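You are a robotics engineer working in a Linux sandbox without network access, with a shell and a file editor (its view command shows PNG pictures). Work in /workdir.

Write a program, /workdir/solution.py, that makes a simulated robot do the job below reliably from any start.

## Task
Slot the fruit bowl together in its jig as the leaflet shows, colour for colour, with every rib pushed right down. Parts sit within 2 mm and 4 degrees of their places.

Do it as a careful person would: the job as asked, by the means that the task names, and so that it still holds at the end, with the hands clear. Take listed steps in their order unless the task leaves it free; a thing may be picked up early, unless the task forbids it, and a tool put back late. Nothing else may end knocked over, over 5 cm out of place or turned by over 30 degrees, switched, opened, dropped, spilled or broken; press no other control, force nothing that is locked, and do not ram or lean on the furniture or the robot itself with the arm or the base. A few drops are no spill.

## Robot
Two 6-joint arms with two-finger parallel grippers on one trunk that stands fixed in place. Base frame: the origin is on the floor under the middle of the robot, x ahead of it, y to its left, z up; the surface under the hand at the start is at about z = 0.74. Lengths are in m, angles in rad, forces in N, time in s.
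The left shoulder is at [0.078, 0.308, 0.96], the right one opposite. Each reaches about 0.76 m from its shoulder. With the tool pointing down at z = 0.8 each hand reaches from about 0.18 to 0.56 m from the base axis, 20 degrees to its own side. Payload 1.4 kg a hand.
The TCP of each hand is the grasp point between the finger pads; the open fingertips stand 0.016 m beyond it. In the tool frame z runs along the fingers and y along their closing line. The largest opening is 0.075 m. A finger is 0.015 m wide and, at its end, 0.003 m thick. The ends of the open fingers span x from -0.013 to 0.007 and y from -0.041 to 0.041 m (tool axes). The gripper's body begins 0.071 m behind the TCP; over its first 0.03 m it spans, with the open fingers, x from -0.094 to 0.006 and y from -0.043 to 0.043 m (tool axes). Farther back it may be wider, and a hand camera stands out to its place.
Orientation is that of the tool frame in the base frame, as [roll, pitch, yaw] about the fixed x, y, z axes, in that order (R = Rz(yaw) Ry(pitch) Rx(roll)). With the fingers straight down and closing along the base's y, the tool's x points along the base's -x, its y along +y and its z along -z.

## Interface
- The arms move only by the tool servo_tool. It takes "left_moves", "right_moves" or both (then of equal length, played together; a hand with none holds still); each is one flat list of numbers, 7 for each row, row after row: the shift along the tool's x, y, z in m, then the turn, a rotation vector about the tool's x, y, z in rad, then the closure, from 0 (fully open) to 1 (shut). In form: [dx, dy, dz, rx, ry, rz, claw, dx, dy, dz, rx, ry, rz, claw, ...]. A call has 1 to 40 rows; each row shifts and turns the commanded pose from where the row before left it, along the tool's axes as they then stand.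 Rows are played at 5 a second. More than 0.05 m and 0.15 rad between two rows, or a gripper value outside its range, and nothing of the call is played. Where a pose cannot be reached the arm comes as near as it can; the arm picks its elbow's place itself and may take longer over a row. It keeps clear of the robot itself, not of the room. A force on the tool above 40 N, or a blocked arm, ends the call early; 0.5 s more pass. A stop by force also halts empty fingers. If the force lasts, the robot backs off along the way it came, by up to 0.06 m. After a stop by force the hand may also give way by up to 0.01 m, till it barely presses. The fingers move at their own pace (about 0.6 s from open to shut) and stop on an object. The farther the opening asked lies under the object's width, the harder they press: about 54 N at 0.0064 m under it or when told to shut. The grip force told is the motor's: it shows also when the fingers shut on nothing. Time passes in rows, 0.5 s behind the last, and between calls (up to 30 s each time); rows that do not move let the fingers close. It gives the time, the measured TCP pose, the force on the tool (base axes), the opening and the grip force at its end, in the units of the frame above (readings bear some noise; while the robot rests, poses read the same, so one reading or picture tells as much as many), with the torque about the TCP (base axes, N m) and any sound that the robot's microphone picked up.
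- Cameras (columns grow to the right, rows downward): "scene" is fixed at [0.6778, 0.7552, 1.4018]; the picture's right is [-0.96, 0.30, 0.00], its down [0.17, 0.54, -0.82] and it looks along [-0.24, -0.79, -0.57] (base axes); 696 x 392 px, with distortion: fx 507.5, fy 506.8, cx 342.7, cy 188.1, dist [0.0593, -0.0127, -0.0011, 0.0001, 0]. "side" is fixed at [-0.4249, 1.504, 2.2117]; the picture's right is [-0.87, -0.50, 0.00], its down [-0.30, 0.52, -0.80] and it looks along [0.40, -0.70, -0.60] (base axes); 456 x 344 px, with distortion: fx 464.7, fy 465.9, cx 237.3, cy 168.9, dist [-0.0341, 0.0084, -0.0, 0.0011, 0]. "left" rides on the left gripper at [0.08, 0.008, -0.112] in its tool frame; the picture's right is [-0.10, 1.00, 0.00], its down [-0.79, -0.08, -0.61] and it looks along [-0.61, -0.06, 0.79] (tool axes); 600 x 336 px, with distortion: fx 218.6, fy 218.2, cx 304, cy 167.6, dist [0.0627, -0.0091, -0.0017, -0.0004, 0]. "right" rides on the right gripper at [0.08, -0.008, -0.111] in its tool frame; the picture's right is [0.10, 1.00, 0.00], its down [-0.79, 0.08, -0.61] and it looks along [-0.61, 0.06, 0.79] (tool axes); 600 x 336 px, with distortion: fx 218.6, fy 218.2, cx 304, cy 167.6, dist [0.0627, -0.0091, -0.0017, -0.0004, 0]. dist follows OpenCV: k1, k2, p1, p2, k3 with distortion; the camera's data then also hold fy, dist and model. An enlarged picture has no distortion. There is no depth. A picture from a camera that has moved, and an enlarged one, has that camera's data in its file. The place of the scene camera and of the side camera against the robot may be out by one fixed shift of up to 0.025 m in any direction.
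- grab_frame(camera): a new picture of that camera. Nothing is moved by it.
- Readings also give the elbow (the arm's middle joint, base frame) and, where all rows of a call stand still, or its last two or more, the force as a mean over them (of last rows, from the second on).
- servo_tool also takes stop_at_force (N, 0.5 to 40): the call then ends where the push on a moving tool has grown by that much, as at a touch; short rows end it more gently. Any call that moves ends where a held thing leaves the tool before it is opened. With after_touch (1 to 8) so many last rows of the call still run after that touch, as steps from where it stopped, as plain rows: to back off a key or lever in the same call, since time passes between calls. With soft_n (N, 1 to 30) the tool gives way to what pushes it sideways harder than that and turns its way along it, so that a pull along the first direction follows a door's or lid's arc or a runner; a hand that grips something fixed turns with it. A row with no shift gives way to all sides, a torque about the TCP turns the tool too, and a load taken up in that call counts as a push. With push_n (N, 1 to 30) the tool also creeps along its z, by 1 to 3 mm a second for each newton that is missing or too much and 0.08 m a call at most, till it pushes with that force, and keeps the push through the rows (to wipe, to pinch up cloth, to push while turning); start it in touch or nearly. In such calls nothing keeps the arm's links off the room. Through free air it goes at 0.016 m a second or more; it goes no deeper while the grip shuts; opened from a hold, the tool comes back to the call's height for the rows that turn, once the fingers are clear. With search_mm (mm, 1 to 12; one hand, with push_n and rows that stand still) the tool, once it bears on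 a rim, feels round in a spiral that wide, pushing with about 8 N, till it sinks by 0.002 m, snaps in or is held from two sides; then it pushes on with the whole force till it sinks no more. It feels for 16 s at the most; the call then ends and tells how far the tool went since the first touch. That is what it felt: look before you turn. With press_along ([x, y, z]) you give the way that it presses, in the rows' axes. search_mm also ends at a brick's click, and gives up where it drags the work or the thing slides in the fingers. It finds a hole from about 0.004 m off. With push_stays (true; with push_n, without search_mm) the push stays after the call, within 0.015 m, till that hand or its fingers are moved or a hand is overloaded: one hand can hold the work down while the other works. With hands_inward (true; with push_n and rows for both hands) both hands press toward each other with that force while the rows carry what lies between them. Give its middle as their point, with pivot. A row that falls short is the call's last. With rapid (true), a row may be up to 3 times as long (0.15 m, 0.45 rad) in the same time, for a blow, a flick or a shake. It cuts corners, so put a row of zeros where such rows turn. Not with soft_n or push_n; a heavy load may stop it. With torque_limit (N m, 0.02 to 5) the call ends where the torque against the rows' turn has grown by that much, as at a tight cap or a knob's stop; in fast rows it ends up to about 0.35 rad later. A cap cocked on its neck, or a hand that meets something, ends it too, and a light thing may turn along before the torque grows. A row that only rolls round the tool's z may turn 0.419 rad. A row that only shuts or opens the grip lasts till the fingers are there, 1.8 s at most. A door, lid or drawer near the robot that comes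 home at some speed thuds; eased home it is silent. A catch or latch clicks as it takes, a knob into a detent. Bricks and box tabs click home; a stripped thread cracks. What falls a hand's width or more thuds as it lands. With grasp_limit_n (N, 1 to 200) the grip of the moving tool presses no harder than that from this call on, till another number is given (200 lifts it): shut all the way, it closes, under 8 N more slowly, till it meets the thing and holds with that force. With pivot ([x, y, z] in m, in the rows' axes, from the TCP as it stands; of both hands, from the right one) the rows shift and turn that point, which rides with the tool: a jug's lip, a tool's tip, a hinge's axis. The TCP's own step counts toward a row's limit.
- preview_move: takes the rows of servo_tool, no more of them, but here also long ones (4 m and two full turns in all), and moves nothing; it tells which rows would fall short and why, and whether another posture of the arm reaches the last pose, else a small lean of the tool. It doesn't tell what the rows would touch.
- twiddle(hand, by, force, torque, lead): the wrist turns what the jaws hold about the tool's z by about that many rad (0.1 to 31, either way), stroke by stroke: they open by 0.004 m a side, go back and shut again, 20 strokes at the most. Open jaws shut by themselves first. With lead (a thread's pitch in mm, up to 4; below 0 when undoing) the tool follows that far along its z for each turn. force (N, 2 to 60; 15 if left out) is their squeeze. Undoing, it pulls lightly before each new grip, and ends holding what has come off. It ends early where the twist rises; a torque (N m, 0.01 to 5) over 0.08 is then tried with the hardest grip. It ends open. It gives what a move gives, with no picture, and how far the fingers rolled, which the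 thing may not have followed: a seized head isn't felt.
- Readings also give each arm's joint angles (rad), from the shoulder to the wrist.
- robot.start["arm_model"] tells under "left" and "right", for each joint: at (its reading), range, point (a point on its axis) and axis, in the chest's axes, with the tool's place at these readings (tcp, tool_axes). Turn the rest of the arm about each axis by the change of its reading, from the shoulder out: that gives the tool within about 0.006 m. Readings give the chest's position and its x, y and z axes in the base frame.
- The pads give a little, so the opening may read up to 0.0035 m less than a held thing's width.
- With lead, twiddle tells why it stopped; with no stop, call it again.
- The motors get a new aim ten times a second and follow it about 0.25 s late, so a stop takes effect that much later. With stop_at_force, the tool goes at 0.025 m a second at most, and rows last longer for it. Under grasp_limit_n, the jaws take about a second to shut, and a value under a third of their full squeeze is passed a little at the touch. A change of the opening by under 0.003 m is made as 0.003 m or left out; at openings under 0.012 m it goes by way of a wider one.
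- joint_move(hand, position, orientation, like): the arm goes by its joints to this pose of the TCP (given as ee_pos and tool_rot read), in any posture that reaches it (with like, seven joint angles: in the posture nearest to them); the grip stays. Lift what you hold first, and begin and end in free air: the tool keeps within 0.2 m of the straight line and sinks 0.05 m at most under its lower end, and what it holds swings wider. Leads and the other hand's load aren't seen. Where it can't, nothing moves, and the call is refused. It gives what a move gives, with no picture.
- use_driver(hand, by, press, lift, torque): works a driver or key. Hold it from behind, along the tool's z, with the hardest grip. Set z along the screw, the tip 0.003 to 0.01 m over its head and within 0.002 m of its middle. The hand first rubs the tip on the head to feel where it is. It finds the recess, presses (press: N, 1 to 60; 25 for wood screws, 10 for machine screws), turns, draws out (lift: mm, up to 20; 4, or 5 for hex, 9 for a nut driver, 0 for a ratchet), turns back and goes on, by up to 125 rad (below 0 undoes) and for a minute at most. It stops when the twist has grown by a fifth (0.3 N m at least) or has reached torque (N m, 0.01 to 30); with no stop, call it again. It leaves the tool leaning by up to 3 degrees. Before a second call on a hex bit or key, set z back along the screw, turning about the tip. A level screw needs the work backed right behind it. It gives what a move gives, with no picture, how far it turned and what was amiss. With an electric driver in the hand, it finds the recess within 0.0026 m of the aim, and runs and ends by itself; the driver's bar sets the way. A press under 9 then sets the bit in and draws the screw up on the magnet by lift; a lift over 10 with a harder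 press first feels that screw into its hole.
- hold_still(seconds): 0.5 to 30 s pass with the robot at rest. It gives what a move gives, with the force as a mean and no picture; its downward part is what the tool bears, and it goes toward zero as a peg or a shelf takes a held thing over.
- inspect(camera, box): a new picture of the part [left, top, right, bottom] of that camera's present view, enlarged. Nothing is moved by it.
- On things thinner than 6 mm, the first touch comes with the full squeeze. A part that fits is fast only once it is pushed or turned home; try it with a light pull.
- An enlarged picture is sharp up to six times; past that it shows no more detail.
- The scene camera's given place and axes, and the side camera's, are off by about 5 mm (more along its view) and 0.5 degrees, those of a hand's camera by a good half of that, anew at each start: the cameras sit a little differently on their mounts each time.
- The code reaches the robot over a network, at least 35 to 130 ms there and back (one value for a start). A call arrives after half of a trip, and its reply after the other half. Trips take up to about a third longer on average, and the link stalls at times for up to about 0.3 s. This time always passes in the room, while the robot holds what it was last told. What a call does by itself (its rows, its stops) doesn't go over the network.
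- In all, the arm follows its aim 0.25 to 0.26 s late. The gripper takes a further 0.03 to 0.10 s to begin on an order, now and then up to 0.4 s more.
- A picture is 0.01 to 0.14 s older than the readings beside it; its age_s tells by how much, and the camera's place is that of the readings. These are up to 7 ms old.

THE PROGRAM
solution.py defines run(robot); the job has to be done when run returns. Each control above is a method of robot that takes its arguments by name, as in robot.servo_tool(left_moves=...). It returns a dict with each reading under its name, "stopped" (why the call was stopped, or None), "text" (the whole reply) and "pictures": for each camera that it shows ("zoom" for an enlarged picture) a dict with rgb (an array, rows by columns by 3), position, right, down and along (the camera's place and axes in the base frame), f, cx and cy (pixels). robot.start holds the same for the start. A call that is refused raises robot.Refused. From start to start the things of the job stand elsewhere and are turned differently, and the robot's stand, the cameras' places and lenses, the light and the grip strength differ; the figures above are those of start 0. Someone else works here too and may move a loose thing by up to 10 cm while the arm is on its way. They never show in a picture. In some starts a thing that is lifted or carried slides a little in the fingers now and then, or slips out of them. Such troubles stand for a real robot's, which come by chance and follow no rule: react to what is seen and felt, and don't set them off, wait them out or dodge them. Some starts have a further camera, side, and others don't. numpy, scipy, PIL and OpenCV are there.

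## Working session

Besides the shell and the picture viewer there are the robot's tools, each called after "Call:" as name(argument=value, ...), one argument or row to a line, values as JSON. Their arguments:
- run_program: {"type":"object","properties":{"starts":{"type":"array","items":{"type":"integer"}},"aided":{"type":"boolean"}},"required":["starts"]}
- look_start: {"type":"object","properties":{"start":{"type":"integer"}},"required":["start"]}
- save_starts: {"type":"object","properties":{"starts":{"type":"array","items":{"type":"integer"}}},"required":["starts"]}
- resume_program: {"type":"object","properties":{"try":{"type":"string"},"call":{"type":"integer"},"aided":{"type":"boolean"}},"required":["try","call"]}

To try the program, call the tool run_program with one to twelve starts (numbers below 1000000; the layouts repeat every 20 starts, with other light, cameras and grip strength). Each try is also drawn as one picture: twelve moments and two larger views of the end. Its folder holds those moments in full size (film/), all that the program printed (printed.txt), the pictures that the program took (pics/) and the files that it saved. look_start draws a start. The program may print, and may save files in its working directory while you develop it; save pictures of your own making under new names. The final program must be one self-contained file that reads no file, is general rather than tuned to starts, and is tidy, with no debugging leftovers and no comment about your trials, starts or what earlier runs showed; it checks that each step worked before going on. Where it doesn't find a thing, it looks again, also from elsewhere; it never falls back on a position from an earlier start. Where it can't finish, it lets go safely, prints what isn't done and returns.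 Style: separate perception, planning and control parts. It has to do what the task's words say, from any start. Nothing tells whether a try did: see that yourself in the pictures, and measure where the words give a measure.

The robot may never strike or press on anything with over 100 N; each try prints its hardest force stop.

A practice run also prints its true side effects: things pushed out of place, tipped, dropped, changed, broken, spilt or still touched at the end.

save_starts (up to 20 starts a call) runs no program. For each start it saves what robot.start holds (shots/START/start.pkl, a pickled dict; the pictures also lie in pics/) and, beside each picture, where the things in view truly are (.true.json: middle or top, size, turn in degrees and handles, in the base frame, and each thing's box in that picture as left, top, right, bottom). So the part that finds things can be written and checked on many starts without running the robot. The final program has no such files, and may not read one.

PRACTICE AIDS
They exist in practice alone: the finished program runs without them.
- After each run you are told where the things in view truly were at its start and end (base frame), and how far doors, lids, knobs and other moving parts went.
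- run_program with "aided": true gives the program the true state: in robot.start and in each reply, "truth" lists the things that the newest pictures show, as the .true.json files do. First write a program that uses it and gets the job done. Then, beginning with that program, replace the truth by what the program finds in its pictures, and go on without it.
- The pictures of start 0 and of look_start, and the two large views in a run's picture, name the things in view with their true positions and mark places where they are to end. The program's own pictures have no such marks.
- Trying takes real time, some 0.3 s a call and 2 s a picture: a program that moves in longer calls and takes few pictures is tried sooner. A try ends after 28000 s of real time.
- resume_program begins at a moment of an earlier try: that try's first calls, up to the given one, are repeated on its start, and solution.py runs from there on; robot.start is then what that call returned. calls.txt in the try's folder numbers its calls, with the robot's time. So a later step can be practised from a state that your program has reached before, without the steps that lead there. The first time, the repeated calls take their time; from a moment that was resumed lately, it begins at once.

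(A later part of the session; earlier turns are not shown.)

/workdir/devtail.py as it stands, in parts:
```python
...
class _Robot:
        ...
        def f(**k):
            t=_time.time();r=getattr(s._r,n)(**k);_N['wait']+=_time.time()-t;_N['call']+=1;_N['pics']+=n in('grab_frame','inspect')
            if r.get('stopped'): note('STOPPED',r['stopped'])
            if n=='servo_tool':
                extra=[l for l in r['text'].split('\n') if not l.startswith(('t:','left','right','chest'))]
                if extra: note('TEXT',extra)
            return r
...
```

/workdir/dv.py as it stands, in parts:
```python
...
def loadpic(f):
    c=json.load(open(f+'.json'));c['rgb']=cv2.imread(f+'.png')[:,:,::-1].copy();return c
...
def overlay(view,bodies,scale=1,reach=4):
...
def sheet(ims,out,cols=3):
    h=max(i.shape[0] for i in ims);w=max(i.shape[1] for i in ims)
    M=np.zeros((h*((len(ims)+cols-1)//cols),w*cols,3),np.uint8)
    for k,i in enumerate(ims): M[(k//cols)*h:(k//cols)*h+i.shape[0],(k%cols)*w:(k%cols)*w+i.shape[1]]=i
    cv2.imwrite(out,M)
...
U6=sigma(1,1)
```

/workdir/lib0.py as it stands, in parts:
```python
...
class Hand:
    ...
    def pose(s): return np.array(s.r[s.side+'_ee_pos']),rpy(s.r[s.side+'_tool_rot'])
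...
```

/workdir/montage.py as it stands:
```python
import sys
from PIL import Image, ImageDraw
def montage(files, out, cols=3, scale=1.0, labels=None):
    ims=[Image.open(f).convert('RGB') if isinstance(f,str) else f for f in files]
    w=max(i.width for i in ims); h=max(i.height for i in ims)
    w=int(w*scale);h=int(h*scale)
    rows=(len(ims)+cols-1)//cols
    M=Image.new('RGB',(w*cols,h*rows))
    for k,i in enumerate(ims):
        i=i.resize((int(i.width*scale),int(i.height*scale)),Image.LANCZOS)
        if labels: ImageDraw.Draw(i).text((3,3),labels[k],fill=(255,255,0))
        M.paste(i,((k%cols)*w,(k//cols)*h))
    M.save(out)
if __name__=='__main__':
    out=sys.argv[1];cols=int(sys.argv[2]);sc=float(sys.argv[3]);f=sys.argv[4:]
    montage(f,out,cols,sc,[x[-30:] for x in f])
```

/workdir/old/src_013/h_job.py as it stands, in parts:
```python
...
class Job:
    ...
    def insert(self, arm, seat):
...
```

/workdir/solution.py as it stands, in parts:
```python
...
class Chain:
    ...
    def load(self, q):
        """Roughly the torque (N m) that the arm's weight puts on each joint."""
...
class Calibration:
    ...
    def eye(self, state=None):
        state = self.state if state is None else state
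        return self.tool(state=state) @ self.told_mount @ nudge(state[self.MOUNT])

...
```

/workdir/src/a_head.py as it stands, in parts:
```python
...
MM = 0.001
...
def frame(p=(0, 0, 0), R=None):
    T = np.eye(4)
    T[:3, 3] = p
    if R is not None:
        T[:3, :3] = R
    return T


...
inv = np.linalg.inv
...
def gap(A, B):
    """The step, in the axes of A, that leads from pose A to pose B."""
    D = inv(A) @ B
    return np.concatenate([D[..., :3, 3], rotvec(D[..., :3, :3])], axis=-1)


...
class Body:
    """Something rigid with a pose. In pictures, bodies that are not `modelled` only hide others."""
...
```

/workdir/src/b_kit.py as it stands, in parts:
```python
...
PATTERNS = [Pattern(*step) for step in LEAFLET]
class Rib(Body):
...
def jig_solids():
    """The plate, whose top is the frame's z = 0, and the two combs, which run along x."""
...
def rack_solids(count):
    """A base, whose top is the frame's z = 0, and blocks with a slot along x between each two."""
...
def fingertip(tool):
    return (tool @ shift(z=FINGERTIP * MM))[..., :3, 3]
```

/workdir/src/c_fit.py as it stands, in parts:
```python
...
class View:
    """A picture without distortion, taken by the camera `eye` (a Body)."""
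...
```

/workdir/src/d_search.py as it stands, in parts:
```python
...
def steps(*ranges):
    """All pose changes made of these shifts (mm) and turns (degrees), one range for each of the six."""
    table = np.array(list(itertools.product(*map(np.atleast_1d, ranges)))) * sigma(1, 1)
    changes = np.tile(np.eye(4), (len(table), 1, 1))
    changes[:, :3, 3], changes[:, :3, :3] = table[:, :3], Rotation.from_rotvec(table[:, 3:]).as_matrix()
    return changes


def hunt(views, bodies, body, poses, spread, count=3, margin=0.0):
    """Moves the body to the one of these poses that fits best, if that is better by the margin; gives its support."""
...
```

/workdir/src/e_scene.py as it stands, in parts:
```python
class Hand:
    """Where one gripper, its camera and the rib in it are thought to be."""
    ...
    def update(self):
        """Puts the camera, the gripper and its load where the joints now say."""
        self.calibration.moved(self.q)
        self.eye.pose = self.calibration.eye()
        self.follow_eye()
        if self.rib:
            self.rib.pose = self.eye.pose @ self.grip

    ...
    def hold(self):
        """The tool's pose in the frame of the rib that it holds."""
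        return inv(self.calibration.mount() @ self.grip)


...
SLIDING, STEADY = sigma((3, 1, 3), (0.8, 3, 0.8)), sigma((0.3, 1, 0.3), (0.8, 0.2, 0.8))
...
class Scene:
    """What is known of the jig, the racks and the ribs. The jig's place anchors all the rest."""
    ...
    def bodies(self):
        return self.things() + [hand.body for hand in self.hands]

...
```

```bash
cd /workdir && for s in 103 109 113 117 104 114; do echo == $s; grep "down\|TROUBLE\|slid\|STRAY\|PRESS\|STOPPED\|PICK" runs/015_start$s/log.txt | cut -c1-150 | awk '{$1=$1};1' | sed 's/ rib / /' ; done | head -230
```

```text
== 103
23 PICK long walnut left [-110.5 0.0 41.1]
53 down 0 low 0 [ 0.0 0.0 0.3 0.3 -0.1 0.2] F [0.7 0.9 2.1]
58 PICK long walnut left [-93.5 0.0 33.4]
119 down 0 low 0 [-0.1 0.0 0.4 -0.3 0.1 0.2] F [-2.1 -2.0 1.6]
124 PICK long padauk left [-17.0 0.0 22.1]
170 down 0 low 0 [-0.1 -0.1 0.3 0.1 -0.0 -0.0] F [0.2 0.4 2.5]
175 PICK long padauk left [-110.5 0.0 43.5]
230 down 0 low 0 [-0.4 0.2 0.2 -0.2 0.0 -0.1] F [-2.8 -1.3 0.4]
235 PICK long maple left [ 0.0 0.0 28.3]
269 down 0 low 0 [ 0.3 0.0 0.2 0.1 -0.3 0.1] F [0.4 0.0 3.1]
274 PICK long maple left [-68.0 0.0 32.9]
334 down 0 low 6 [ 0.7 -0.8 7.7 -3.7 -0.5 -0.0] F [-2.9 -0.3 2.5]
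342 TROUBLE the fingers are in the way of the long maple rib
373 TROUBLE the fingers are in the way of the long maple rib
403 down 0 low 6 [ 0.0 2.7 12.0 -3.1 -0.5 0.1] F [ 0.8 -0.9 4.0]
413 down 1 low 5 [ 0.0 -1.3 1.1 -4.2 0.3 -0.0] F [-2.1 -1.3 0.4]
418 PICK short walnut right [-102.0 0.0 43.3]
443 down 0 low 0 [-0.2 0.1 0.3 -0.1 -0.0 -0.3] F [-0.5 -0.1 2.6]
448 PICK short padauk right [-34.0 0.0 19.6]
485 down 0 low 0 [ 0.4 1.4 19.8 0.3 -3.1 0.7] F [-2.7 0.0 7.6]
494 down 1 low 1 [-0.2 0.1 1.5 0.1 -0.2 -0.1] F [-1.4 -1.1 0.3]
499 PICK short padauk right [-34.0 0.0 19.6]
545 down 0 low 3 [-0.2 0.1 1.0 -0.2 0.1 -0.1] F [-0.1, -0.1, 0.9]
550 PICK short oak right [ 0.0 0.0 28.6]
564 slid [-0.4 0.0 0.4 0.1 0.3 -0.0]
575 slid [-0.3 0.3 0.5 0.1 -0.2 0.2]
581 down 0 low 0 [ 0.9 2.6 25.0 0.5 -0.1 0.2] F [ 0.2 0.3 10.8]
584 slid [-0.5 0.1 0.2 0.2 -0.1 0.0]
589 slid [-0.0 0.2 -0.1 0.2 -0.0 0.0]
592 down 1 low 0 [ 0.1 0.2 0.6 -0.2 0.2 0.0] F [0.0 0.2 2.2]
597 PICK short oak right [-34.0 0.0 25.7]
633 down 0 low 9 [ 0.6 2.1 26.6 -0.0 -0.3 0.3] F [-2.2 -1.0 7.0]
639 down 1 low 9 [ 0.7 2.7 27.0 0.6 -0.2 0.0] F [-1.0 -0.5 7.9]
656 down 2 low 9 [-0.1 -0.2 7.1 -0.1 -0.2 0.0] F [0.3 1.5 1.5]
661 PICK short maple right [ 0.0 0.0 36.9]
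678 slid [-0.7 -0.4 -0.1 -0.3 -0.3 0.1]
681 slid [ 0.6 -0.0 -0.3 0.1 -0.0 -0.1]
688 slid [ 0.1 0.2 0.2 0.4 -0.1 0.1]
691 slid [ 0.1 0.2 -0.0 0.2 -0.0 0.1]
694 slid [-0.9 0.4 1.3 0.6 1.0 0.3]
694 down 0 low 6 [-0.6 0.5 7.1 0.8 0.8 0.1] F [0.0 0.2 1.3]
699 PICK short maple right [-85.0 0.0 42.6]
770 down 0 low 2 [-0.7 -0.4 5.6 -0.3 0.2 -0.1] F [-1.5 0.4 0.8]
== 109
23 PICK long walnut left [-110.5 0.0 41.1]
68 down 0 low 0 [ 0.0 -0.2 1.0 0.3 -0.4 0.1] F [-1.5 0.6 2.0]
73 PICK long walnut left [-17.0 0.0 16.8]
110 down 0 low 3 [-0.3 0.9 5.5 5.0 -0.0 -0.1] F [-1.8 1.1 -0.2]
115 PICK long padauk left [-17.0 0.0 22.1]
150 down 0 low 0 [-0.0 0.0 1.5 0.3 -0.1 -0.1] F [0.7, -0.8, 1.0]
155 PICK long padauk left [-110.5 0.0 43.5]
206 down 0 low 0 [-0.4 0.4 0.5 0.2 0.0 -0.1] F [-3.1 -0.6 1.2]
211 PICK long maple left [ 0.0 0.0 28.3]
237 down 0 low 0 [-0.3 -0.0 0.2 0.4 -0.1 0.0] F [ 0.5 -0.1 1.3]
242 PICK long maple left [-76.5 0.0 34.7]
305 down 0 low 3 [-0.4 -1.1 5.7 -3.9 0.0 0.0] F [-6.5 -1.5 -0.2]
310 PICK short walnut right [-102.0 0.0 43.3]
335 down 0 low 0 [-0.1 -0.3 0.8 -0.0 -0.2 -0.1] F [0.4, -0.1, -0.1]
340 PICK short padauk right [-34.0 0.0 19.6]
367 down 0 low 1 [-0.3 -0.6 1.7 -0.2 0.2 -0.0] F [1.4 0.7 1.0]
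372 PICK short padauk right [-34.0 0.0 19.6]
399 down 0 low 1 [-0.2 -0.3 1.8 0.2 -0.2 0.0] F [-0.2, 0.3, 0.5]
404 PICK short oak right [ 0.0 0.0 28.6]
426 down 0 low 1 [ 0.7 3.3 25.1 0.6 -0.1 0.5] F [ 0.1 0.3 11.1]
437 down 1 low 0 [ 0.1 -0.3 3.5 -0.3 0.4 -0.2] F [0.4 1.5 1.3]
442 PICK short oak right [-34.0 0.0 25.7]
471 down 0 low 7 [ 0.0 1.0 7.8 0.2 -0.4 0.4] F [4.2 3.2 0.8]
476 PICK short maple right [ 0.0 0.0 36.9]
503 slid [-0.8 0.5 -0.2 0.4 0.5 0.3]
503 down 0 low 5 [ 0.3 0.4 18.0 0.8 1.2 0.3] F [0.2 0.8 5.5]
514 slid [-0.7 0.4 0.0 0.4 0.4 0.2]
514 down 1 low 5 [ 0.0 0.5 18.0 0.8 1.0 0.4] F [-0.6 0.2 5.4]
528 slid [-1.7 0.5 0.1 0.4 1.7 0.3]
528 down 2 low 5 [-0.1 0.7 16.8 1.1 1.9 0.4] F [-0.4 -0.2 4.5]
534 slid [-0.8 0.7 3.0 1.0 1.9 0.3]
534 down 3 low 6 [-1.3 0.7 11.4 1.3 2.3 0.6] F [-0.7, 1.0, 0.2]
539 PICK short maple right [-85.0 0.0 42.6]
587 down 0 low 1 [-1.3 0.3 1.3 0.1 0.3 -0.2] F [-0.7, -0.2, 0.2]
== 113
23 PICK long walnut left [-85.0 0.0 24.1]
81 down 0 low 0 [-0.1 0.1 0.3 0.1 -0.0 -0.2] F [ 0.9 -0.2 2.6]
86 PICK long walnut left [-110.5 0.0 41.1]
144 down 0 low 0 [-0.2 0.1 0.3 -0.2 0.1 0.0] F [-0.3 -0.2 1.3]
149 PICK long padauk left [-110.5 0.0 43.5]
201 down 0 low 0 [-0.0 0.3 0.2 0.3 0.0 0.0] F [ 0.4 -0.7 2.1]
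206 PICK long padauk left [-110.5 0.0 43.5]
270 down 0 low 0 [-0.0 -0.0 1.7 -0.5 -0.1 0.1] F [-0.2, -0.6, 0.8]
275 PICK long maple left [-17.0 0.0 28.4]
334 down 0 low 0 [ 5.8 1.0 22.0 -0.1 -2.0 -0.1] F [0.1 1.4 9.4]
358 down 1 low 0 [ 5.6 1.1 21.6 -0.3 -1.9 0.2] F [-1.6 2.0 9.2]
403 down 2 low 0 [ 5.7 1.3 22.4 0.3 -1.7 -0.7] F [-1.6 2.4 9.3]
427 down 3 low 0 [ 4.7 0.1 20.5 -0.4 -2.3 -0.1] F [-0.3 3.5 9.1]
427 TROUBLE the long maple does not go into its slots
478 down 0 low 0 [ 4.9 -4.0 21.6 0.7 -1.3 -2.3] F [-5.3 4.8 9.3]
502 down 1 low 0 [ 5.3 -4.1 21.3 0.9 -1.1 -2.5] F [-3.5 4.9 9.8]
547 down 2 low 0 [ 5.6 -5.7 21.7 -0.4 -1.4 -0.9] F [-1.0 1.7 10.5]
571 down 3 low 0 [ 5.6 -5.5 21.5 -0.1 -1.3 -0.9] F [ 0.4 0.8 11.2]
571 TROUBLE the long maple does not go into its slots
622 down 0 low 0 [-0.4 3.1 20.5 -0.8 -1.6 0.7] F [ 1.1 3.8 10.8]
646 down 1 low 0 [-1.0 4.4 19.0 0.1 -1.2 0.4] F [ 0.3 3.2 10.0]
683 down 2 low 0 [-1.0 2.9 17.7 0.5 -0.6 0.1] F [-1.9 3.6 8.7]
707 down 3 low 0 [-1.8 1.0 14.0 -0.9 -1.1 0.8] F [1.4 3.2 9.4]
707 TROUBLE the long maple does not go into its slots
756 down 0 low 0 [-1.4 -1.3 8.6 0.3 -0.2 -0.5] F [-0.3 0.4 3.9]
780 down 1 low 0 [-1.1 -0.6 5.3 0.3 0.0 -0.4] F [-2.4 1.9 4.6]
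785 PICK long maple left [-76.5 0.0 34.7]
804 slid [ -8.1 -0.2 -19.4 0.2 2.8 0.2]
849 down 0 low 3 [ 0.3 -0.7 8.2 -4.1 -0.0 -0.0] F [-0.1, -0.2, 0.5]
864 down 1 low 3 [ 0.1 -1.0 2.4 -3.7 0.0 -0.0] F [-5.9 -0.5 -0.1]
869 PICK short walnut right [-102.0 0.0 43.3]
901 down 0 low 0 [-0.1 -0.2 1.2 0.1 -0.1 -0.2] F [-0.3 -1.0 2.2]
906 PICK short padauk right [-34.0 0.0 19.6]
941 down 0 low 2 [-0.4 -0.1 1.9 -0.2 0.1 -0.0] F [0.4, 0.0, 0.3]
946 PICK short padauk right [-34.0 0.0 19.6]
988 down 0 low 0 [-0.3 -0.3 1.3 -0.6 0.0 0.1] F [ 0.2 -0.2 1.3]
993 PICK short oak right [ 0.0 0.0 28.6]
1022 down 0 low 0 [ 0.2 0.6 21.2 0.7 2.2 -0.1] F [-0.8 -0.4 9.6]
1031 down 1 low 0 [-0.0 -1.0 8.3 -1.7 0.2 -0.2] F [0.9 0.1 3.6]
1036 PICK short oak right [-34.0 0.0 25.7]
1060 down 0 low 4 [-0.3 -0.1 1.8 -0.1 0.1 -0.1] F [-2.0 -1.6 1.1]
1065 PICK short maple right [ 0.0 0.0 36.9]
1091 slid [ 0.0 0.1 -0.0 0.1 0.0 -0.0]
1099 slid [ 0.2 0.1 1.9 0.3 -1.4 -0.1]
1104 slid [ 0.3 0.1 -1.2 0.1 -0.8 -0.2]
1109 slid [-0.0 0.1 0.5 0.4 0.6 -0.1]
1112 down 0 low 9 [-0.3 -0.1 15.1 -0.2 1.4 0.2] F [ 1.8 -0.5 5.2]
1115 slid [ 0.1 -0.1 0.3 -0.3 -0.1 0.0]
1120 slid [ 0.4 -0.0 2.0 0.2 -0.9 -0.2]
1123 down 1 low 9 [-0.4 0.2 5.2 0.0 1.0 0.0] F [-1.3 0.3 0.7]
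1128 PICK short maple right [-34.0 0.0 37.7]
1229 down 0 low 7 [ 0.2 -3.0 25.0 1.3 -0.4 3.8] F [-1.7 -0.2 8.0]
1253 down 1 low 7 [ 0.0 -4.4 24.9 0.8 -0.5 4.1] F [-2.1 -1.3 8.7]
1298 down 2 low 7 [-0.0 -4.6 24.8 0.9 -0.4 3.9] F [-2.3 -1.4 7.6]
1322 down 3 low 7 [-0.1 -4.1 24.8 0.8 -0.2 4.0] F [-5.1 -3.1 8.2]
1322 TROUBLE the short maple does not go into its slots
1373 down 0 low 11 [ 0.1 -4.7 24.4 -1.2 -0.1 3.7] F [-14.1 -7.0 19.6]
1394 TROUBLE the fingers are in the way of the short maple rib
1399 STOPPED stopped in row 2 (right hand): the held thing left the tool; the commanded pose is now the measured one
1400 TROUBLE the left arm stopped: stopped in row 2 (right hand): the held thing left the tool; the commanded pose is now the measured one
== 117
23 PICK long walnut left [-85.0 0.0 24.1]
63 down 0 low 0 [-0.3 -0.1 0.3 0.0 0.1 0.0] F [-0.2 -0.9 2.1]
68 PICK long walnut left [-110.5 0.0 41.1]
138 down 0 low 0 [ 0.2 -0.3 2.9 -0.0 -0.0 -0.0] F [1.0, 0.4, 1.0]
143 PICK long padauk left [-8.5 0.0 26.0]
187 down 0 low 0 [ 0.0 -0.2 0.3 0.1 -0.1 0.0] F [-5.6 2.5 1.9]
192 PICK long padauk left [-110.5 0.0 43.5]
236 down 0 low 0 [ 0.0 -0.1 -0.0 -0.3 -0.0 -0.0] F [-0.9 -0.6 2.2]
241 PICK long maple left [ 0.0 0.0 28.3]
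291 down 0 low 0 [ 1.5 0.8 18.7 -0.5 -0.4 0.2] F [2.8 0.4 9.3]
315 down 1 low 0 [ 1.7 1.4 17.2 -0.1 -0.9 0.2] F [-3.3 2.8 7.7]
359 down 2 low 0 [ 2.1 -0.7 14.3 -0.5 -1.1 0.2] F [1.1 1.4 8.3]
383 down 3 low 0 [ 1.9 -1.2 6.5 0.6 -0.5 -0.8] F [-2.3 1.6 3.8]
388 PICK long maple left [-76.5 0.0 34.7]
448 down 0 low 3 [ 0.3 -0.8 4.0 -4.1 0.0 0.0] F [-4.4 0.2 -0.3]
453 PICK short walnut right [-102.0 0.0 43.3]
483 down 0 low 0 [-0.2 0.1 0.4 -0.1 -0.1 -0.1] F [0.0, 0.0, 0.9]
488 PICK short padauk right [-34.0 0.0 19.6]
510 down 0 low 1 [-0.1 -0.1 2.6 0.0 -0.2 -0.0] F [0.5 0.7 1.5]
515 PICK short padauk right [-34.0 0.0 19.6]
538 down 0 low 1 [-0.4 0.0 3.0 0.0 -0.1 0.0] F [1.0, -0.5, 0.3]
543 PICK short oak right [ 0.0 0.0 28.6]
569 down 0 low 0 [-0.2 0.4 0.5 0.3 -0.0 0.1] F [-0.7, 0.9, 1.0]
574 PICK short oak right [-34.0 0.0 25.7]
636 down 0 low 0 [-1.4 -0.9 1.3 -0.5 0.1 -0.2] F [1.3 0.2 1.0]
641 PICK short maple right [ 0.0 0.0 36.9]
671 down 0 low 8 [-0.4 0.3 7.0 0.3 0.0 0.1] F [-0.3 0.1 1.2]
676 PICK short maple right [ 8.5 0.0 40.9]
735 down 0 low 9 [ 0.6 -14.9 22.5 0.4 -0.5 0.1] F [1.4 1.4 3.6]
760 down 1 low 9 [ 0.5 -14.0 22.5 0.6 -0.3 0.4] F [1.5 1.0 4.5]
805 down 2 low 9 [ 0.2 -14.8 22.8 0.3 -0.7 0.1] F [ 0.1 -0.6 3.0]
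830 down 3 low 9 [ 0.6 -14.3 22.8 0.5 -0.6 0.0] F [1.6 1.9 4.5]
830 TROUBLE the short maple does not go into its slots
882 down 0 low 10 [ -0.0 -18.1 21.7 0.5 -0.5 -0.0] F [-3.2 -2.8 1.0]
907 down 1 low 10 [ -0.0 -16.9 22.2 0.6 -0.6 -0.1] F [-1.5 -1.5 1.0]
953 down 2 low 10 [ -0.1 -17.5 28.2 0.3 -1.0 -0.2] F [-0.9, -0.1, 0.8]
978 down 3 low 10 [ 1.1 -18.0 34.6 0.2 -1.4 -0.8] F [-1.7 0.5 6.1]
978 TROUBLE the short maple does not go into its slots
1043 TROUBLE no hold on the short maple reaches its seat
1115 TROUBLE no hold on the short maple reaches its seat
1180 TROUBLE no hold on the short maple reaches its seat
== 104
23 PICK long walnut left [-110.5 0.0 41.1]
56 down 0 low 0 [-0.0 -0.3 0.7 -0.0 -0.1 -0.0] F [0.4, 0.1, 1.0]
61 PICK long walnut left [-110.5 0.0 41.1]
115 down 0 low 0 [-0.2 0.4 0.7 -0.0 -0.2 0.0] F [1.3 0.1 2.8]
120 PICK long padauk left [-17.0 0.0 22.1]
150 down 0 low 0 [-0.1 0.4 0.9 0.2 -0.1 -0.0] F [0.9, -0.3, 1.0]
155 PICK long padauk left [-110.5 0.0 43.5]
205 down 0 low 0 [-0.4 0.2 2.1 -0.2 0.0 -0.2] F [-0.5 -0.6 1.5]
210 PICK long maple left [ 0.0 0.0 28.3]
239 down 0 low 0 [ 0.2 0.2 0.4 -0.1 -0.0 -0.0] F [0.2, -0.6, -0.4]
244 PICK long maple left [-76.5 0.0 34.7]
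305 down 0 low 3 [-0.4 -1.3 1.7 -3.7 -0.3 -0.1] F [-7.1 -2.2 -0.9]
310 PICK short walnut right [-102.0 0.0 43.3]
341 down 0 low 0 [-0.1 -0.3 0.3 0.1 0.0 -0.1] F [-0.2, 0.4, 1.0]
346 PICK short padauk right [-34.0 0.0 19.6]
349 TROUBLE the short padauk is not where it was
== 114
23 PICK long walnut left [-25.5 0.0 17.3]
62 down 0 low 0 [ 0.1 -0.2 0.2 -0.1 -0.0 0.0] F [ 2.7 -1.2 2.6]
67 PICK long walnut left [-110.5 0.0 41.1]
114 down 0 low 0 [-0.4 0.1 0.2 -0.2 0.0 -0.1] F [-1.7 0.6 1.8]
119 PICK long padauk left [-17.0 0.0 22.1]
159 down 0 low 0 [-0.2 -0.2 0.5 -0.2 -0.0 0.0] F [-1.2 0.5 0.8]
164 PICK long padauk left [-110.5 0.0 43.5]
214 down 0 low 0 [-0.3 0.3 0.5 -0.0 -0.1 0.1] F [5.2 0.5 3.6]
219 PICK long maple left [ 0.0 0.0 28.3]
254 down 0 low 0 [-0.2 -0.1 0.1 0.1 -0.1 0.0] F [-0.8 0.3 1.8]
259 PICK long maple left [-76.5 0.0 34.7]
323 down 0 low 3 [-0.1 -1.1 4.8 -4.1 -0.3 0.1] F [-5.5 0.2 0.9]
328 PICK short walnut right [-102.0 0.0 43.3]
361 down 0 low 0 [ 0.1 -0.4 0.7 0.1 -0.3 -0.1] F [-0.1, 0.4, -0.1]
366 PICK short padauk right [-34.0 0.0 19.6]
400 down 0 low 0 [-0.3 -0.4 0.4 0.0 -0.1 0.1] F [1.8 0.0 3.2]
405 PICK short padauk right [-34.0 0.0 19.6]
431 down 0 low 5 [-0.3 -0.3 4.0 0.1 0.0 0.0] F [0.5, 0.2, 0.8]
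436 PICK short oak right [ 0.0 0.0 28.6]
466 down 0 low 0 [-0.3 0.1 0.5 0.3 0.2 0.1] F [0.0 0.1 1.8]
471 PICK short oak right [ 0.0 0.0 28.6]
481 STOPPED stopped in row 7 (right hand): the held thing left the tool; the commanded pose is now the measured one
482 TROUBLE the short oak slipped out of the right hand
```

```bash
cd /workdir && awk '$1>=275 && $1<=345' runs/015_start113/log.txt | cut -c1-200; awk '$1>=241 && $1<=292' runs/015_start117/log.txt | cut -c1-200
```

```text
 275  eye left [-0.2 -0.1 -0.0 -0.0  0.0  0.0] sup 0.86
 275  eye right [-0.0 -1.1  0.1 -0.1  0.0 -0.1] sup 0.73
 275 CHECK long padauk rib [ 0.0  0.1  0.1  0.7  0.0 -0.0] sup [79.0 67.0 88.0 71.0] z [-0.0, 0.01, -0.02, 0.07]
 275 pick cost 0.3
 275 PICK long maple rib left [-17.0   0.0  28.4]
 275 way right 18.7 0.827
 276 way left 19.2 0.836
 278  eye left [ 0.1  1.1  0.4 -0.1 -0.2 -0.0] sup 0.77
 278   hunt [67.6 67.6] [ 0.1 -0.1  0.1 -0.1 -0.1  0.0]
 279   settle left [ 1.6  0.4 -0.1 -0.0  0.1 -0.4]
 280   settle left [-1.2 -0.4  0.7  0.4 -0.6  0.1]
 281  eye left [ 0.6 -0.1  0.3  0.0 -0.2  0.0] sup 0.68
 282   settle left [ 0.9  1.2 -0.5 -0.4  0.2 -0.1]
 283  eye left [-0.4  0.0 -0.1 -0.2  0.2  0.2] sup 0.67
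 283 grasp left [-0.9 -0.8  0.7  0.3 -0.3  0.1]
 284 width 5.1000000000000005
 285 next step 0.2 8.8 left [-15.8   0.0  28.3]
 285 SET IN lean 0.0 [ 66.9 103.2 100.7  84.0 113.7 -93.5]
 285 way left 30.0 0.896
 286 way right 30.0 0.931
 289  eye left [-0.4 -0.4 -0.3 -0.0  0.0  0.0] sup 0.82
 289  grip [-0.0  0.2  0.1 -0.4  0.0  0.3] sup [0.38, 0.16] doubt [0.4 0.3 0.3 0.3 0.2 0.2]
 289  eye right [-0.5 -1.5  0.2 -0.1 -0.0  0.0] sup 0.79
 292  eye left [-0.1 -0.1  0.2 -0.1  0.1  0.0] sup 0.80
 292  grip [ 0.0 -0.1  0.0 -0.5  0.1  0.1] sup [0.43, 0.15] doubt [0.4 0.2 0.3 0.3 0.2 0.1]
 292  eye right [-0.1 -0.6  0.1 -0.1  0.0 -0.0] sup 0.79
 292  align [-1.5 -1.2 -9.0 -0.0  0.5  0.1]
 292   settle left [-1.5 -1.2 -9.0 -0.0  0.5  0.1]
 293   settle left [-3.2 -2.3 -7.7 -0.2  0.9  0.2]
 294   settle left [-3.8 -2.4 -6.9  0.2  0.8  0.3]
 297  eye left [ 0.0  0.2  0.6 -0.3 -0.0 -0.0] sup 0.80
 297  grip [-0.0 -0.0  0.0 -0.3 -0.0  0.1] sup [0.45, 0.14] doubt [0.4 0.2 0.3 0.3 0.2 0.1]
 297  eye right [-0.0 -0.5  0.0 -0.1  0.0 -0.0] sup 0.79
 297  align [-4.6 -1.6 -7.6  0.4  1.0  0.3]
 297   settle left [-4.6 -1.6 -7.6  0.4  1.0  0.3]
 298   settle left [-5.0 -2.2 -7.5  0.3  1.0  0.3]
 299   settle left [-5.1 -2.2 -7.4  0.0  1.3  0.3]
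 302  eye left [-0.2 -0.8  0.1 -0.1 -0.0 -0.1] sup 0.81
 302  grip [ 0.0  0.1  0.0 -0.2  0.0  0.1] sup [0.48, 0.15] doubt [0.4 0.2 0.3 0.3 0.2 0.1]
 302  eye right [ 0.0 -0.2  0.0 -0.0  0.0 -0.0] sup 0.79
 302  align [-5.3 -1.6 -7.2  0.2  1.4  0.2]
 302   settle left [-5.3 -1.6 -7.2  0.2  1.4  0.2]
 303   settle left [-5.2 -2.1 -7.2  0.2  1.3  0.2]
 304   settle left [-5.5 -2.3 -7.0 -0.1  1.5  0.5]
 307  eye left [ 0.2 -0.7  0.5 -0.1 -0.1  0.0] sup 0.81
 307  grip [ 0.0  0.1  0.1 -0.1  0.0  0.1] sup [0.47, 0.14] doubt [0.4 0.2 0.3 0.3 0.2 0.1]
 307  eye right [ 0.1 -0.2  0.1 -0.0  0.0 -0.0] sup 0.78
 307  align [-5.5 -1.7 -6.9 -0.2  1.6  0.3]
 307   settle left [-5.5 -1.7 -6.9 -0.2  1.6  0.3]
 308   settle left [-5.7 -2.3 -6.6 -0.2  1.6  0.3]
 309   settle left [-5.8 -2.2 -6.6 -0.4  1.7  0.3]
 313  eye left [-0.2  0.4  0.7 -0.1 -0.1  0.1] sup 0.80
 313  grip [ 0.0 -0.1  0.0  0.0  0.1 -0.1] sup [0.52, 0.1] doubt [0.4 0.2 0.3 0.3 0.2 0.1]
 313  eye right [-0.1 -0.1  0.1 -0.0 -0.0  0.0] sup 0.79
 313  align [-8.2 -1.8 -8.8 -0.7  2.1  0.6]
 313   settle left [-8.2 -1.8 -8.8 -0.7  2.1  0.6]
 314   settle left [-7.9 -2.0 -8.6 -0.7  2.0  0.6]
 315   settle left [-7.8 -1.9 -8.3 -0.6  2.0  0.6]
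 318  eye left [ 0.2  0.2  0.1 -0.2  0.0  0.0] sup 0.81
 318  grip [ 0.0  0.0  0.0  0.0 -0.0 -0.0] sup [0.49, 0.13] doubt [0.4 0.2 0.3 0.3 0.2 0.1]
 318  eye right [ 0.1 -0.1  0.0 -0.0  0.0 -0.0] sup 0.79
 318  align [-7.9 -1.8 -8.7 -0.6  2.0  0.6]
 318   settle left [-7.9 -1.8 -8.7 -0.6  2.0  0.6]
 319   settle left [-8.2 -2.3 -9.1 -0.5  2.0  0.5]
 320   settle left [-8.2 -2.3 -9.0 -0.4  2.0  0.5]
 323  eye left [-0.1 -0.4 -0.1 -0.1  0.0 -0.1] sup 0.81
 323  grip [ 0.0 -0.1  0.0  0.1  0.1 -0.1] sup [0.49, 0.12] doubt [0.4 0.2 0.3 0.3 0.2 0.2]
 323  eye right [ 0.1  0.1 -0.0 -0.0 -0.0 -0.0] sup 0.79
 323  align [-7.5 -1.6 -8.0 -0.7  2.0  0.5]
 323   settle left [-7.5 -1.6 -8.0 -0.7  2.0  0.5]
 324   settle left [-7.1 -1.9 -7.6 -0.9  2.0  0.5]
 325   settle left [-6.9 -1.5 -6.9 -0.8  1.9  0.5]
 328  eye left [-0.0 -0.1 -0.2 -0.1  0.0 -0.1] sup 0.79
 328  grip [ 0.0 -0.1  0.0 -0.4  0.0 -0.1] sup [0.46, 0.1] doubt [0.4 0.2 0.3 0.3 0.2 0.2]
 328  eye right [ 0.1 -0.0  0.1 -0.0  0.0  0.0] sup 0.80
 328  align [-6.8 -1.4 -7.2 -0.3  1.8  0.7]
 328   settle left [-6.8 -1.4 -7.2 -0.3  1.8  0.7]
 329   settle left [-6.8 -1.6 -6.4 -0.0  1.7  0.6]
 330   settle left [-7.0 -1.3 -6.5  0.1  1.8  0.2]
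 334  eye left [ 0.1  0.4 -0.8 -0.1  0.1 -0.2] sup 0.79
 334  grip [ 0.0  0.0  0.0 -0.2  0.0  0.2] sup [0.46, 0.15] doubt [0.4 0.2 0.3 0.3 0.2 0.1]
 334  eye right [ 0.2  0.1  0.0 -0.0  0.0 -0.0] sup 0.79
 334 down 0 low 0 [ 5.8  1.0 22.0 -0.1 -2.0 -0.1] F [0.1 1.4 9.4]
 337  eye left [-0.2 -0.5 -0.6 -0.1  0.0 -0.2] sup 0.79
 337  grip [-0.0  0.0 -0.0 -0.1  0.0  0.1] sup [0.46, 0.14] doubt [0.4 0.2 0.3 0.3 0.2 0.1]
 337  eye right [ 0.0 -0.1  0.0  0.0 -0.0  0.0] sup 0.79
 337  align [-6.0 -1.1 -5.9  0.2  1.9  0.1]
 337   settle left [-6.0 -1.1 -5.9  0.2  1.9  0.1]
 338   settle left [-5.9 -1.0 -5.8  0.1  2.0  0.1]
 339   settle left [-5.7 -1.2 -5.8  0.1  1.8  0.2]
 342  eye left [-0.0 -0.0  0.4 -0.2  0.0 -0.1] sup 0.80
 342  grip [-0.0  0.2 -0.1 -0.2  0.0  0.2] sup [0.47, 0.15] doubt [0.4 0.2 0.3 0.3 0.2 0.2]
 342  eye right [ 0.0 -0.0  0.1 -0.0  0.0 -0.0] sup 0.79
 342  align [-5.7 -1.1 -5.9  0.2  1.9  0.1]
 342   settle left [-5.7 -1.1 -5.9  0.2  1.9  0.1]
 343   settle left [-5.9 -1.4 -5.9  0.2  1.9  0.2]
 344   settle left [-5.9 -1.5 -6.3 -0.0  2.0  0.3]
 241  eye left [ 0.1 -0.1  0.0 -0.0 -0.0 -0.0] sup 0.83
 241  eye right [ 0.1 -1.1  0.5 -0.0 -0.0 -0.0] sup 0.72
 241 CHECK long padauk rib [ 0.0  0.2 -0.0  0.0  0.1 -0.0] sup [80.0 66.0 87.0 65.0] z [0.02, -0.01, 0.04, -0.02]
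 241 pick cost 0.1
 241 PICK long maple rib left [ 0.0  0.0 28.3]
 241 way right 30.0 0.845
 242 way left 19.2 0.836
 244  eye left [-1.2  0.9 -0.9 -0.0 -0.1  0.1] sup 0.77
 244   hunt [82.1 82.1] [ 0.1 -0.0  0.0 -0.1 -0.0 -0.0]
 245   settle left [ 1.1  0.8  0.9 -0.5  0.3  0.0]
 246  eye left [-0.3  0.5  0.2 -0.0  0.1  0.0] sup 0.74
 247   settle left [ 0.9 -0.7 -0.8  0.0  0.2  0.1]
 248  eye left [-0.3  1.1 -0.4  0.1 -0.1 -0.1] sup 0.71
 248 grasp left [-1.2  0.2  0.4  0.1 -0.2 -0.1]
 249 width 5.1000000000000005
 250 next step 0.0 9.3 left [ 1.3  0.0 28.6]
 250 SET IN lean 0.0 [  57.5  102.2  103.0   93.3  104.0 -110.4]
 250 way left 30.0 0.895
 251 way right 30.0 0.93
 254  eye left [ 0.5 -0.0 -0.1  0.1  0.0  0.0] sup 0.79
 254  grip [ 0.1 -1.3 -0.3  0.4  0.3 -2.1] sup [0.34, 0.16] doubt [0.4 0.3 0.3 0.4 0.2 0.1]
 254  eye right [-0.9 -0.3  0.3  0.0  0.0  0.1] sup 0.81
 257  eye left [ 0.5  0.7 -0.6  0.1 -0.1 -0.1] sup 0.78
 257  grip [ 0.0  0.1 -0.1  0.5  0.1 -0.3] sup [0.32, 0.24] doubt [0.3 0.3 0.3 0.3 0.2 0.1]
 257  eye right [-0.5 -0.2  0.2 -0.0  0.1  0.0] sup 0.81
 257  align [ 0.5  0.5  1.6 -0.4 -0.1  0.5]
 257   settle left [ 0.5  0.5  1.6 -0.4 -0.1  0.5]
 258   settle left [ 0.4  0.8  1.6 -0.2 -0.1  0.0]
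 259   settle left [ 0.2  0.6  1.5 -0.2 -0.1 -0.0]
 262  eye left [ 0.3  0.0 -0.2  0.1 -0.2 -0.2] sup 0.78
 262  grip [ 0.0  0.0 -0.1  0.1  0.1 -0.0] sup [0.31, 0.21] doubt [0.3 0.3 0.3 0.3 0.2 0.1]
 262  eye right [-0.3 -0.2  0.1 -0.0  0.0  0.0] sup 0.79
 262  align [ 0.4  1.0  2.6 -0.3 -0.1 -0.0]
 262   settle left [ 0.4  1.0  2.6 -0.3 -0.1 -0.0]
 263   settle left [ 0.3  0.9  2.3 -0.3 -0.1 -0.0]
 264   settle left [ 0.2  0.6  2.6 -0.3 -0.1 -0.0]
 267  eye left [ 0.1  0.3 -0.5  0.0 -0.1 -0.1] sup 0.78
 267  grip [ 0.0  0.0 -0.0 -0.0  0.0  0.0] sup [0.3, 0.22] doubt [0.3 0.3 0.3 0.4 0.2 0.1]
 267  eye right [-0.2 -0.1 -0.0 -0.0  0.0  0.0] sup 0.79
 267  align [ 0.3  0.7  2.7 -0.2 -0.2 -0.0]
 270  eye left [-0.1  0.2 -0.7 -0.0 -0.0 -0.1] sup 0.79
 270  grip [ 0.0  0.0 -0.0  0.0  0.0 -0.0] sup [0.33, 0.23] doubt [0.3 0.3 0.3 0.3 0.2 0.1]
 270  eye right [-0.2 -0.1  0.0 -0.0  0.0  0.0] sup 0.80
 270  align [ 0.3  0.5 -5.6 -0.1 -0.2 -0.0]
 270   settle left [ 0.3  0.5 -5.6 -0.1 -0.2 -0.0]
 271   settle left [ 0.4  0.5 -5.8 -0.1 -0.2 -0.0]
 272   settle left [-0.2  0.4 -5.1  0.1 -0.1 -0.1]
 275  eye left [ 0.8 -0.0 -0.1 -0.0  0.1 -0.0] sup 0.78
 275  grip [ 0.0 -0.2 -0.2  0.3  0.2  0.0] sup [0.35, 0.19] doubt [0.3 0.3 0.3 0.3 0.2 0.1]
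 275  eye right [-0.0  0.0  0.0 -0.0  0.0  0.0] sup 0.81
 275  align [-0.2 -0.1 -4.4 -0.3 -0.2 -0.3]
 275   settle left [-0.2 -0.1 -4.4 -0.3 -0.2 -0.3]
 276   settle left [-0.5 -0.5 -4.1 -0.2 -0.3 -0.3]
 277   settle left [-0.9 -0.6 -3.8 -0.1 -0.2  0.1]
 280  eye left [-0.2  0.1 -0.2 -0.1  0.0 -0.1] sup 0.79
 280  grip [ 0.0 -0.2 -0.2 -0.2  0.2  0.1] sup [0.35, 0.2] doubt [0.3 0.3 0.3 0.3 0.2 0.1]
 280  eye right [ 0.1 -0.1 -0.1  0.0  0.0  0.0] sup 0.80
 280  align [-0.8 -0.6 -3.7  0.2 -0.5  0.0]
 280   settle left [-0.8 -0.6 -3.7  0.2 -0.5  0.0]
 281   settle left [-1.0 -0.2 -3.7  0.4 -0.5  0.0]
 282   settle left [-1.1 -0.4 -3.8  0.4 -0.4 -0.1]
 285  eye left [ 0.2 -0.2 -0.6 -0.1  0.0 -0.1] sup 0.78
 285  grip [ 0.1 -0.2 -0.2 -0.2  0.1  0.0] sup [0.34, 0.21] doubt [0.3 0.3 0.3 0.3 0.2 0.1]
 285  eye right [ 0.1 -0.1  0.0 -0.0 -0.0 -0.0] sup 0.81
 285  align [-0.9 -0.4 -3.6  0.8 -0.6 -0.1]
 285   settle left [-0.9 -0.4 -3.6  0.8 -0.6 -0.1]
 286   settle left [-0.6 -0.6 -4.2  1.0 -0.5 -0.1]
 287   settle left [-0.4 -0.1 -3.8  1.1 -0.5 -0.1]
 291  eye left [ 1.1 -0.2 -1.2  0.1  0.1 -0.1] sup 0.77
 291  grip [ 0.1 -1.0 -0.3 -0.6  0.1 -0.1] sup [0.28, 0.23] doubt [0.3 0.3 0.3 0.3 0.2 0.1]
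 291  eye right [ 0.2  0.1  0.1  0.0 -0.0 -0.0] sup 0.81
 291 down 0 low 0 [ 1.5  0.8 18.7 -0.5 -0.4  0.2] F [2.8 0.4 9.3]
```

```bash
cd /workdir && python3 montage.py m1.png 1 1 runs/015_start113/look0297.jpg runs/015_start117/look0275.jpg; ls runs/015_start113/pics | sed -n 100,106p; ls runs/015_start113/film
```

```text
1014_right.png
1019_zoom.json
1019_zoom.png
101_zoom.json
101_zoom.png
1020_right.json
1020_right.png
00_0s.png
01_49s.png
02_104s.png
03_155s.png
04_250s.png
05_354s.png
06_540s.png
07_737s.png
08_912s.png
09_1073s.png
10_1320s.png
11_1527s.png
```

View /workdir/m1.png

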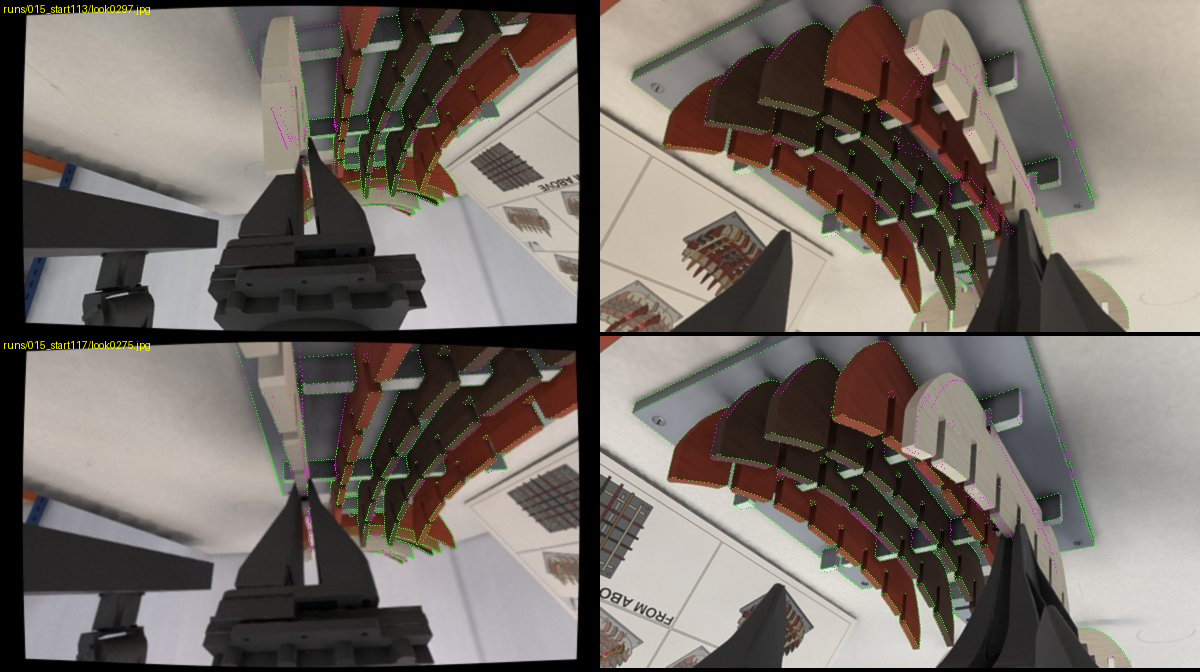

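```bash
cd /workdir && cat dv.py; ls runs/015_start113/pics | sort -n | awk -F_ '$1>=284 && $1<=298' | tr '\n' ' '; cat runs/015_start113/calls.txt | sed -n 283,298p | cut -c1-150; cat runs/015_start113/pics/295_left.json
```

```text
import json,pickle,glob,os,sys,time
for _f in sorted(glob.glob('/workdir/src/*.py')): exec(compile(open(_f).read(),_f,'exec'))
np.set_printoptions(precision=3,suppress=True,linewidth=220)
def note(*a): print(*a)
def keep(*a,**k): pass
def loadpic(f):
    c=json.load(open(f+'.json'));c['rgb']=cv2.imread(f+'.png')[:,:,::-1].copy();return c
def told(c):
    U,_,V=np.linalg.svd(np.array([c['right'],c['down'],c['along']]).T);return frame(c['position'],U@V)
def overlay(view,bodies,scale=1,reach=4):
    m=Marks(view,bodies,reach)
    im=cv2.resize(np.clip(view.rgb,0,255).astype(np.uint8)[:,:,::-1],None,fx=scale,fy=scale,interpolation=cv2.INTER_CUBIC).copy()
    if m.bodies:
        pl,sc=m.match(np.zeros(len(m.pixels)),1.0)
        for p,s in zip(m.pixels,sc):
            q=np.round((p+0.5)*scale-0.5).astype(int)
            im[max(0,q[1]-(scale>1)):q[1]+1,max(0,q[0]-(scale>1)):q[0]+1]=(0,255,0) if s>0.4 else (255,0,255)
    return im
def sheet(ims,out,cols=3):
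    h=max(i.shape[0] for i in ims);w=max(i.shape[1] for i in ims)
    M=np.zeros((h*((len(ims)+cols-1)//cols),w*cols,3),np.uint8)
    for k,i in enumerate(ims): M[(k//cols)*h:(k//cols)*h+i.shape[0],(k%cols)*w:(k%cols)*w+i.shape[1]]=i
    cv2.imwrite(out,M)
def load_start(n): return pickle.load(open(f'/workdir/shots/{n}/start.pkl','rb'))
def true_jig(n): return frame([0.532,-0.045+{1:-.05,13:-.05,6:-.1,11:-.1,12:-.1}.get(n%20,0),0.749],turn(Z*-6*DEG))
U6=sigma(1,1)
285_zoom.json 285_zoom.png 286_right.json 286_right.png 289_zoom.json 289_zoom.png 290_right.json 290_right.png 294_zoom.json 294_zoom.png 295_right.json 295_right.png 297_zoom.json 297_zoom.png 298_right.json 298_right.png 283 354.2 s grab_frame
284 355.5 s servo_tool
285 357.1 s servo_tool
286 365.1 s servo_tool
287 367.6 s servo_tool
288 367.6 s grab_frame
289 367.7 s inspect
290 369.9 s servo_tool
291 369.9 s grab_frame
292 370.0 s inspect
293 371.4 s servo_tool
294 372.3 s servo_tool
295 373.3 s servo_tool
296 373.3 s grab_frame
297 373.4 s inspect
298 374.8 s servo_toolcat: runs/015_start113/pics/295_left.json: No such file or directory
```

```bash
cd /workdir && ls runs/015_start113/pics/*.png | wc -l; grep -c "grab_frame\|inspect" runs/015_start113/calls.txt; ls runs/015_start113/pics/*.png | xargs -n1 basename | sort -n | head -30 | tr '\n' ' '; head -40 runs/015_start113/calls.txt | awk '{printf "%s:%s ",$1,$4}'; du -sh runs; df -h /workdir | tail -1
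```

```text
596
592
000_left.png 000_right.png 000_scene.png 000_side.png 003_scene.png 006_left.png 008_left.png 010_left.png 013_right.png 015_right.png 018_right.png 020_left.png 023_right.png 027_left.png 028_right.png 032_left.png 034_left.png 037_left.png 045_left.png 046_right.png 048_left.png 049_right.png 052_left.png 053_right.png 055_left.png 056_right.png 065_zoom.png 066_right.png 068_zoom.png 069_right.png 1:joint_move 2:joint_move 3:grab_frame 4:servo_tool 5:grab_frame 6:servo_tool 7:grab_frame 8:servo_tool 9:grab_frame 10:servo_tool 11:grab_frame 12:servo_tool 13:grab_frame 14:servo_tool 15:grab_frame 16:servo_tool 17:grab_frame 18:servo_tool 19:grab_frame 20:servo_tool 21:servo_tool 22:grab_frame 23:grab_frame 24:servo_tool 25:servo_tool 26:grab_frame 27:servo_tool 28:grab_frame 29:servo_tool 30:grab_frame 31:servo_tool 32:servo_tool 33:servo_tool 34:servo_tool 35:servo_tool 36:grab_frame 37:grab_frame 38:servo_tool 39:grab_frame 40:grab_frame 1.5G	runs
/dev/vda        252G  3.0G   79G   4% /
```

```bash
cd /workdir && cat >> dv.py <<'EOF'
import functools as _ft
@_ft.cache
def pic_index(run):
    calls=[int(l.split()[0]) for l in open(f'/workdir/runs/{run}/calls.txt') if 'grab_frame' in l or 'inspect' in l]
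    files=sorted((f for f in glob.glob(f'/workdir/runs/{run}/pics/*.png') if not os.path.basename(f).startswith('000')),key=lambda f:int(os.path.basename(f).split('_')[0]))
    return dict(zip(calls[-len(files):],[f[:-4] for f in files]))
@_ft.cache
def run_log(run): return pickle.load(open(f'/workdir/runs/{run}/log.pkl','rb'))
def scene_at(run,call,tag='before',npics=None):
    start,log=run_log(run)
    start=dict(start,pictures={c:dict(p,rgb=np.zeros((336,600,3),np.uint8)) for c,p in start['pictures0'].items()})
    e=[e for e in log if e['tag']==tag and e['call']<=call][-1]
    H=[Hand(start,'left'),Hand(start,'right')];S=Scene(H);PN={p.name:p for p in PATTERNS}
    S.jig=Body(jig_solids(),e['jig']);S.racks={k:Body(rack_solids(6 if k=='long' else 7),p) for k,p in e['racks'].items()};S.ribs=[Rib(PN[n],p) for n,p in e['ribs']]
    S.seats={S.ribs[k]:s for k,s in e['seated'].items()}
    for m in H:
        s=m.side;c=m.calibration
        m.q=c.q=e['q'][s];c.play=e['play'][s];c.state=e['state'][s].copy();m.opening=e['opening'][s];c.covariance=e['cov'][s].astype(float)
        if e['held'][s] is not None: m.rib=S.ribs[e['held'][s]];m.grip=inv(e['eyes'][s])@m.rib.pose
        m.update()
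    idx=pic_index(run);views={}
    c=e['call']
    while c in idx and len(views)<(npics or 2):
        p=loadpic(idx[c]);m=min(H,key=lambda m:np.linalg.norm(m.eye.pose[:3,3]-p['position']))
        if m in views: break
        views[m]=View(p,m.eye,p['f']/m.camera['f']);c-=1
    hands=[m for m in H if m in views]
    return S,hands,[views[m] for m in hands]
EOF
cat > /tmp/sl.py <<'EOF'
import sys;sys.path.insert(0,'/workdir')
from dv import *
ims=[]
for run,call in [('015_start113',289),('015_start113',804),('015_start113',1150),('015_start117',254),('015_start117',700)]:
    S,H,V=scene_at(run,call)
    h=next(m for m in H if m.rib);rib=h.rib
    fit=S.fit(H,V,(),False);rib.pose=h.eye.pose@h.grip;p0=rib.pose
    pinch=frame(fingertip(h.hold()))
    t=time.time()
    slides=steps(range(-36,37,3),0,range(-30,16,3),0,range(-40,41,2),0)
    s=hunt(V,S.bodies(),rib,rib.pose@pinch@slides@inv(pinch),SLIDING,count=8)
    print(run,call,rib.pattern.name,fingertip(h.hold())/MM,'slide at pinch',gap(p0@pinch,rib.pose@pinch)/U6,s,time.time()-t)
    ims+=[overlay(v,S.bodies()) for v in V]
sheet(ims,'/workdir/m1.png',2)
EOF
python3 /tmp/sl.py
```

```text
  hunt [25.817 75.046 73.734 73.885 74.844 72.919 74.22  74.75  37.949] [ -8.084  -0.641 -11.804  -0.181  12.965   0.01 ]
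015_start113 289 long maple rib [-15.763  -0.     28.292] slide at pinch [-1.335 -0.549 -8.989 -0.181 12.965  0.01 ] 0.750459282660408 2.6147890090942383
  hunt [19.131 45.769 47.376 62.735 36.858 53.44  27.339 32.88  34.196] [ -7.126  -0.416 -19.794  -0.317   1.932  -0.773]
015_start113 804 long maple rib [-76.567  -0.     34.66 ] slide at pinch [ -5.906   0.807 -17.237  -0.317   1.932  -0.773] 0.6273452933378081 2.442134141921997
  hunt [70.85  56.898 49.763 59.259 56.414 49.384 71.29  64.908 70.137] [ 0.981  0.09  -0.2   -0.382 -0.307  0.197]
015_start113 1150 short maple rib [-34.732  -0.365  36.898] slide at pinch [ 0.785  0.215 -0.385 -0.382 -0.307  0.197] 0.7128963891505652 2.4259841442108154
  hunt [76.967 76.92  75.343 75.575 56.523 72.061 55.068 56.447 74.472] [ 0.586 -1.581 -8.78  -0.37  -1.334  0.282]
015_start117 254 long maple rib [ 1.296 -0.    28.566] slide at pinch [-0.08  -1.391 -8.759 -0.37  -1.334  0.282] 0.7696658087126256 2.4094722270965576
  hunt [73.772 73.772 73.737 35.736 74.19  73.808 73.984 73.899 73.647] [-0.021 -0.028  0.023 -0.026 -0.028  0.002]
015_start117 700 short maple rib [ 8.158 -0.402 38.966] slide at pinch [-0.04  -0.01   0.027 -0.026 -0.028  0.002] 0.7419006830150509 2.8294577598571777
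```

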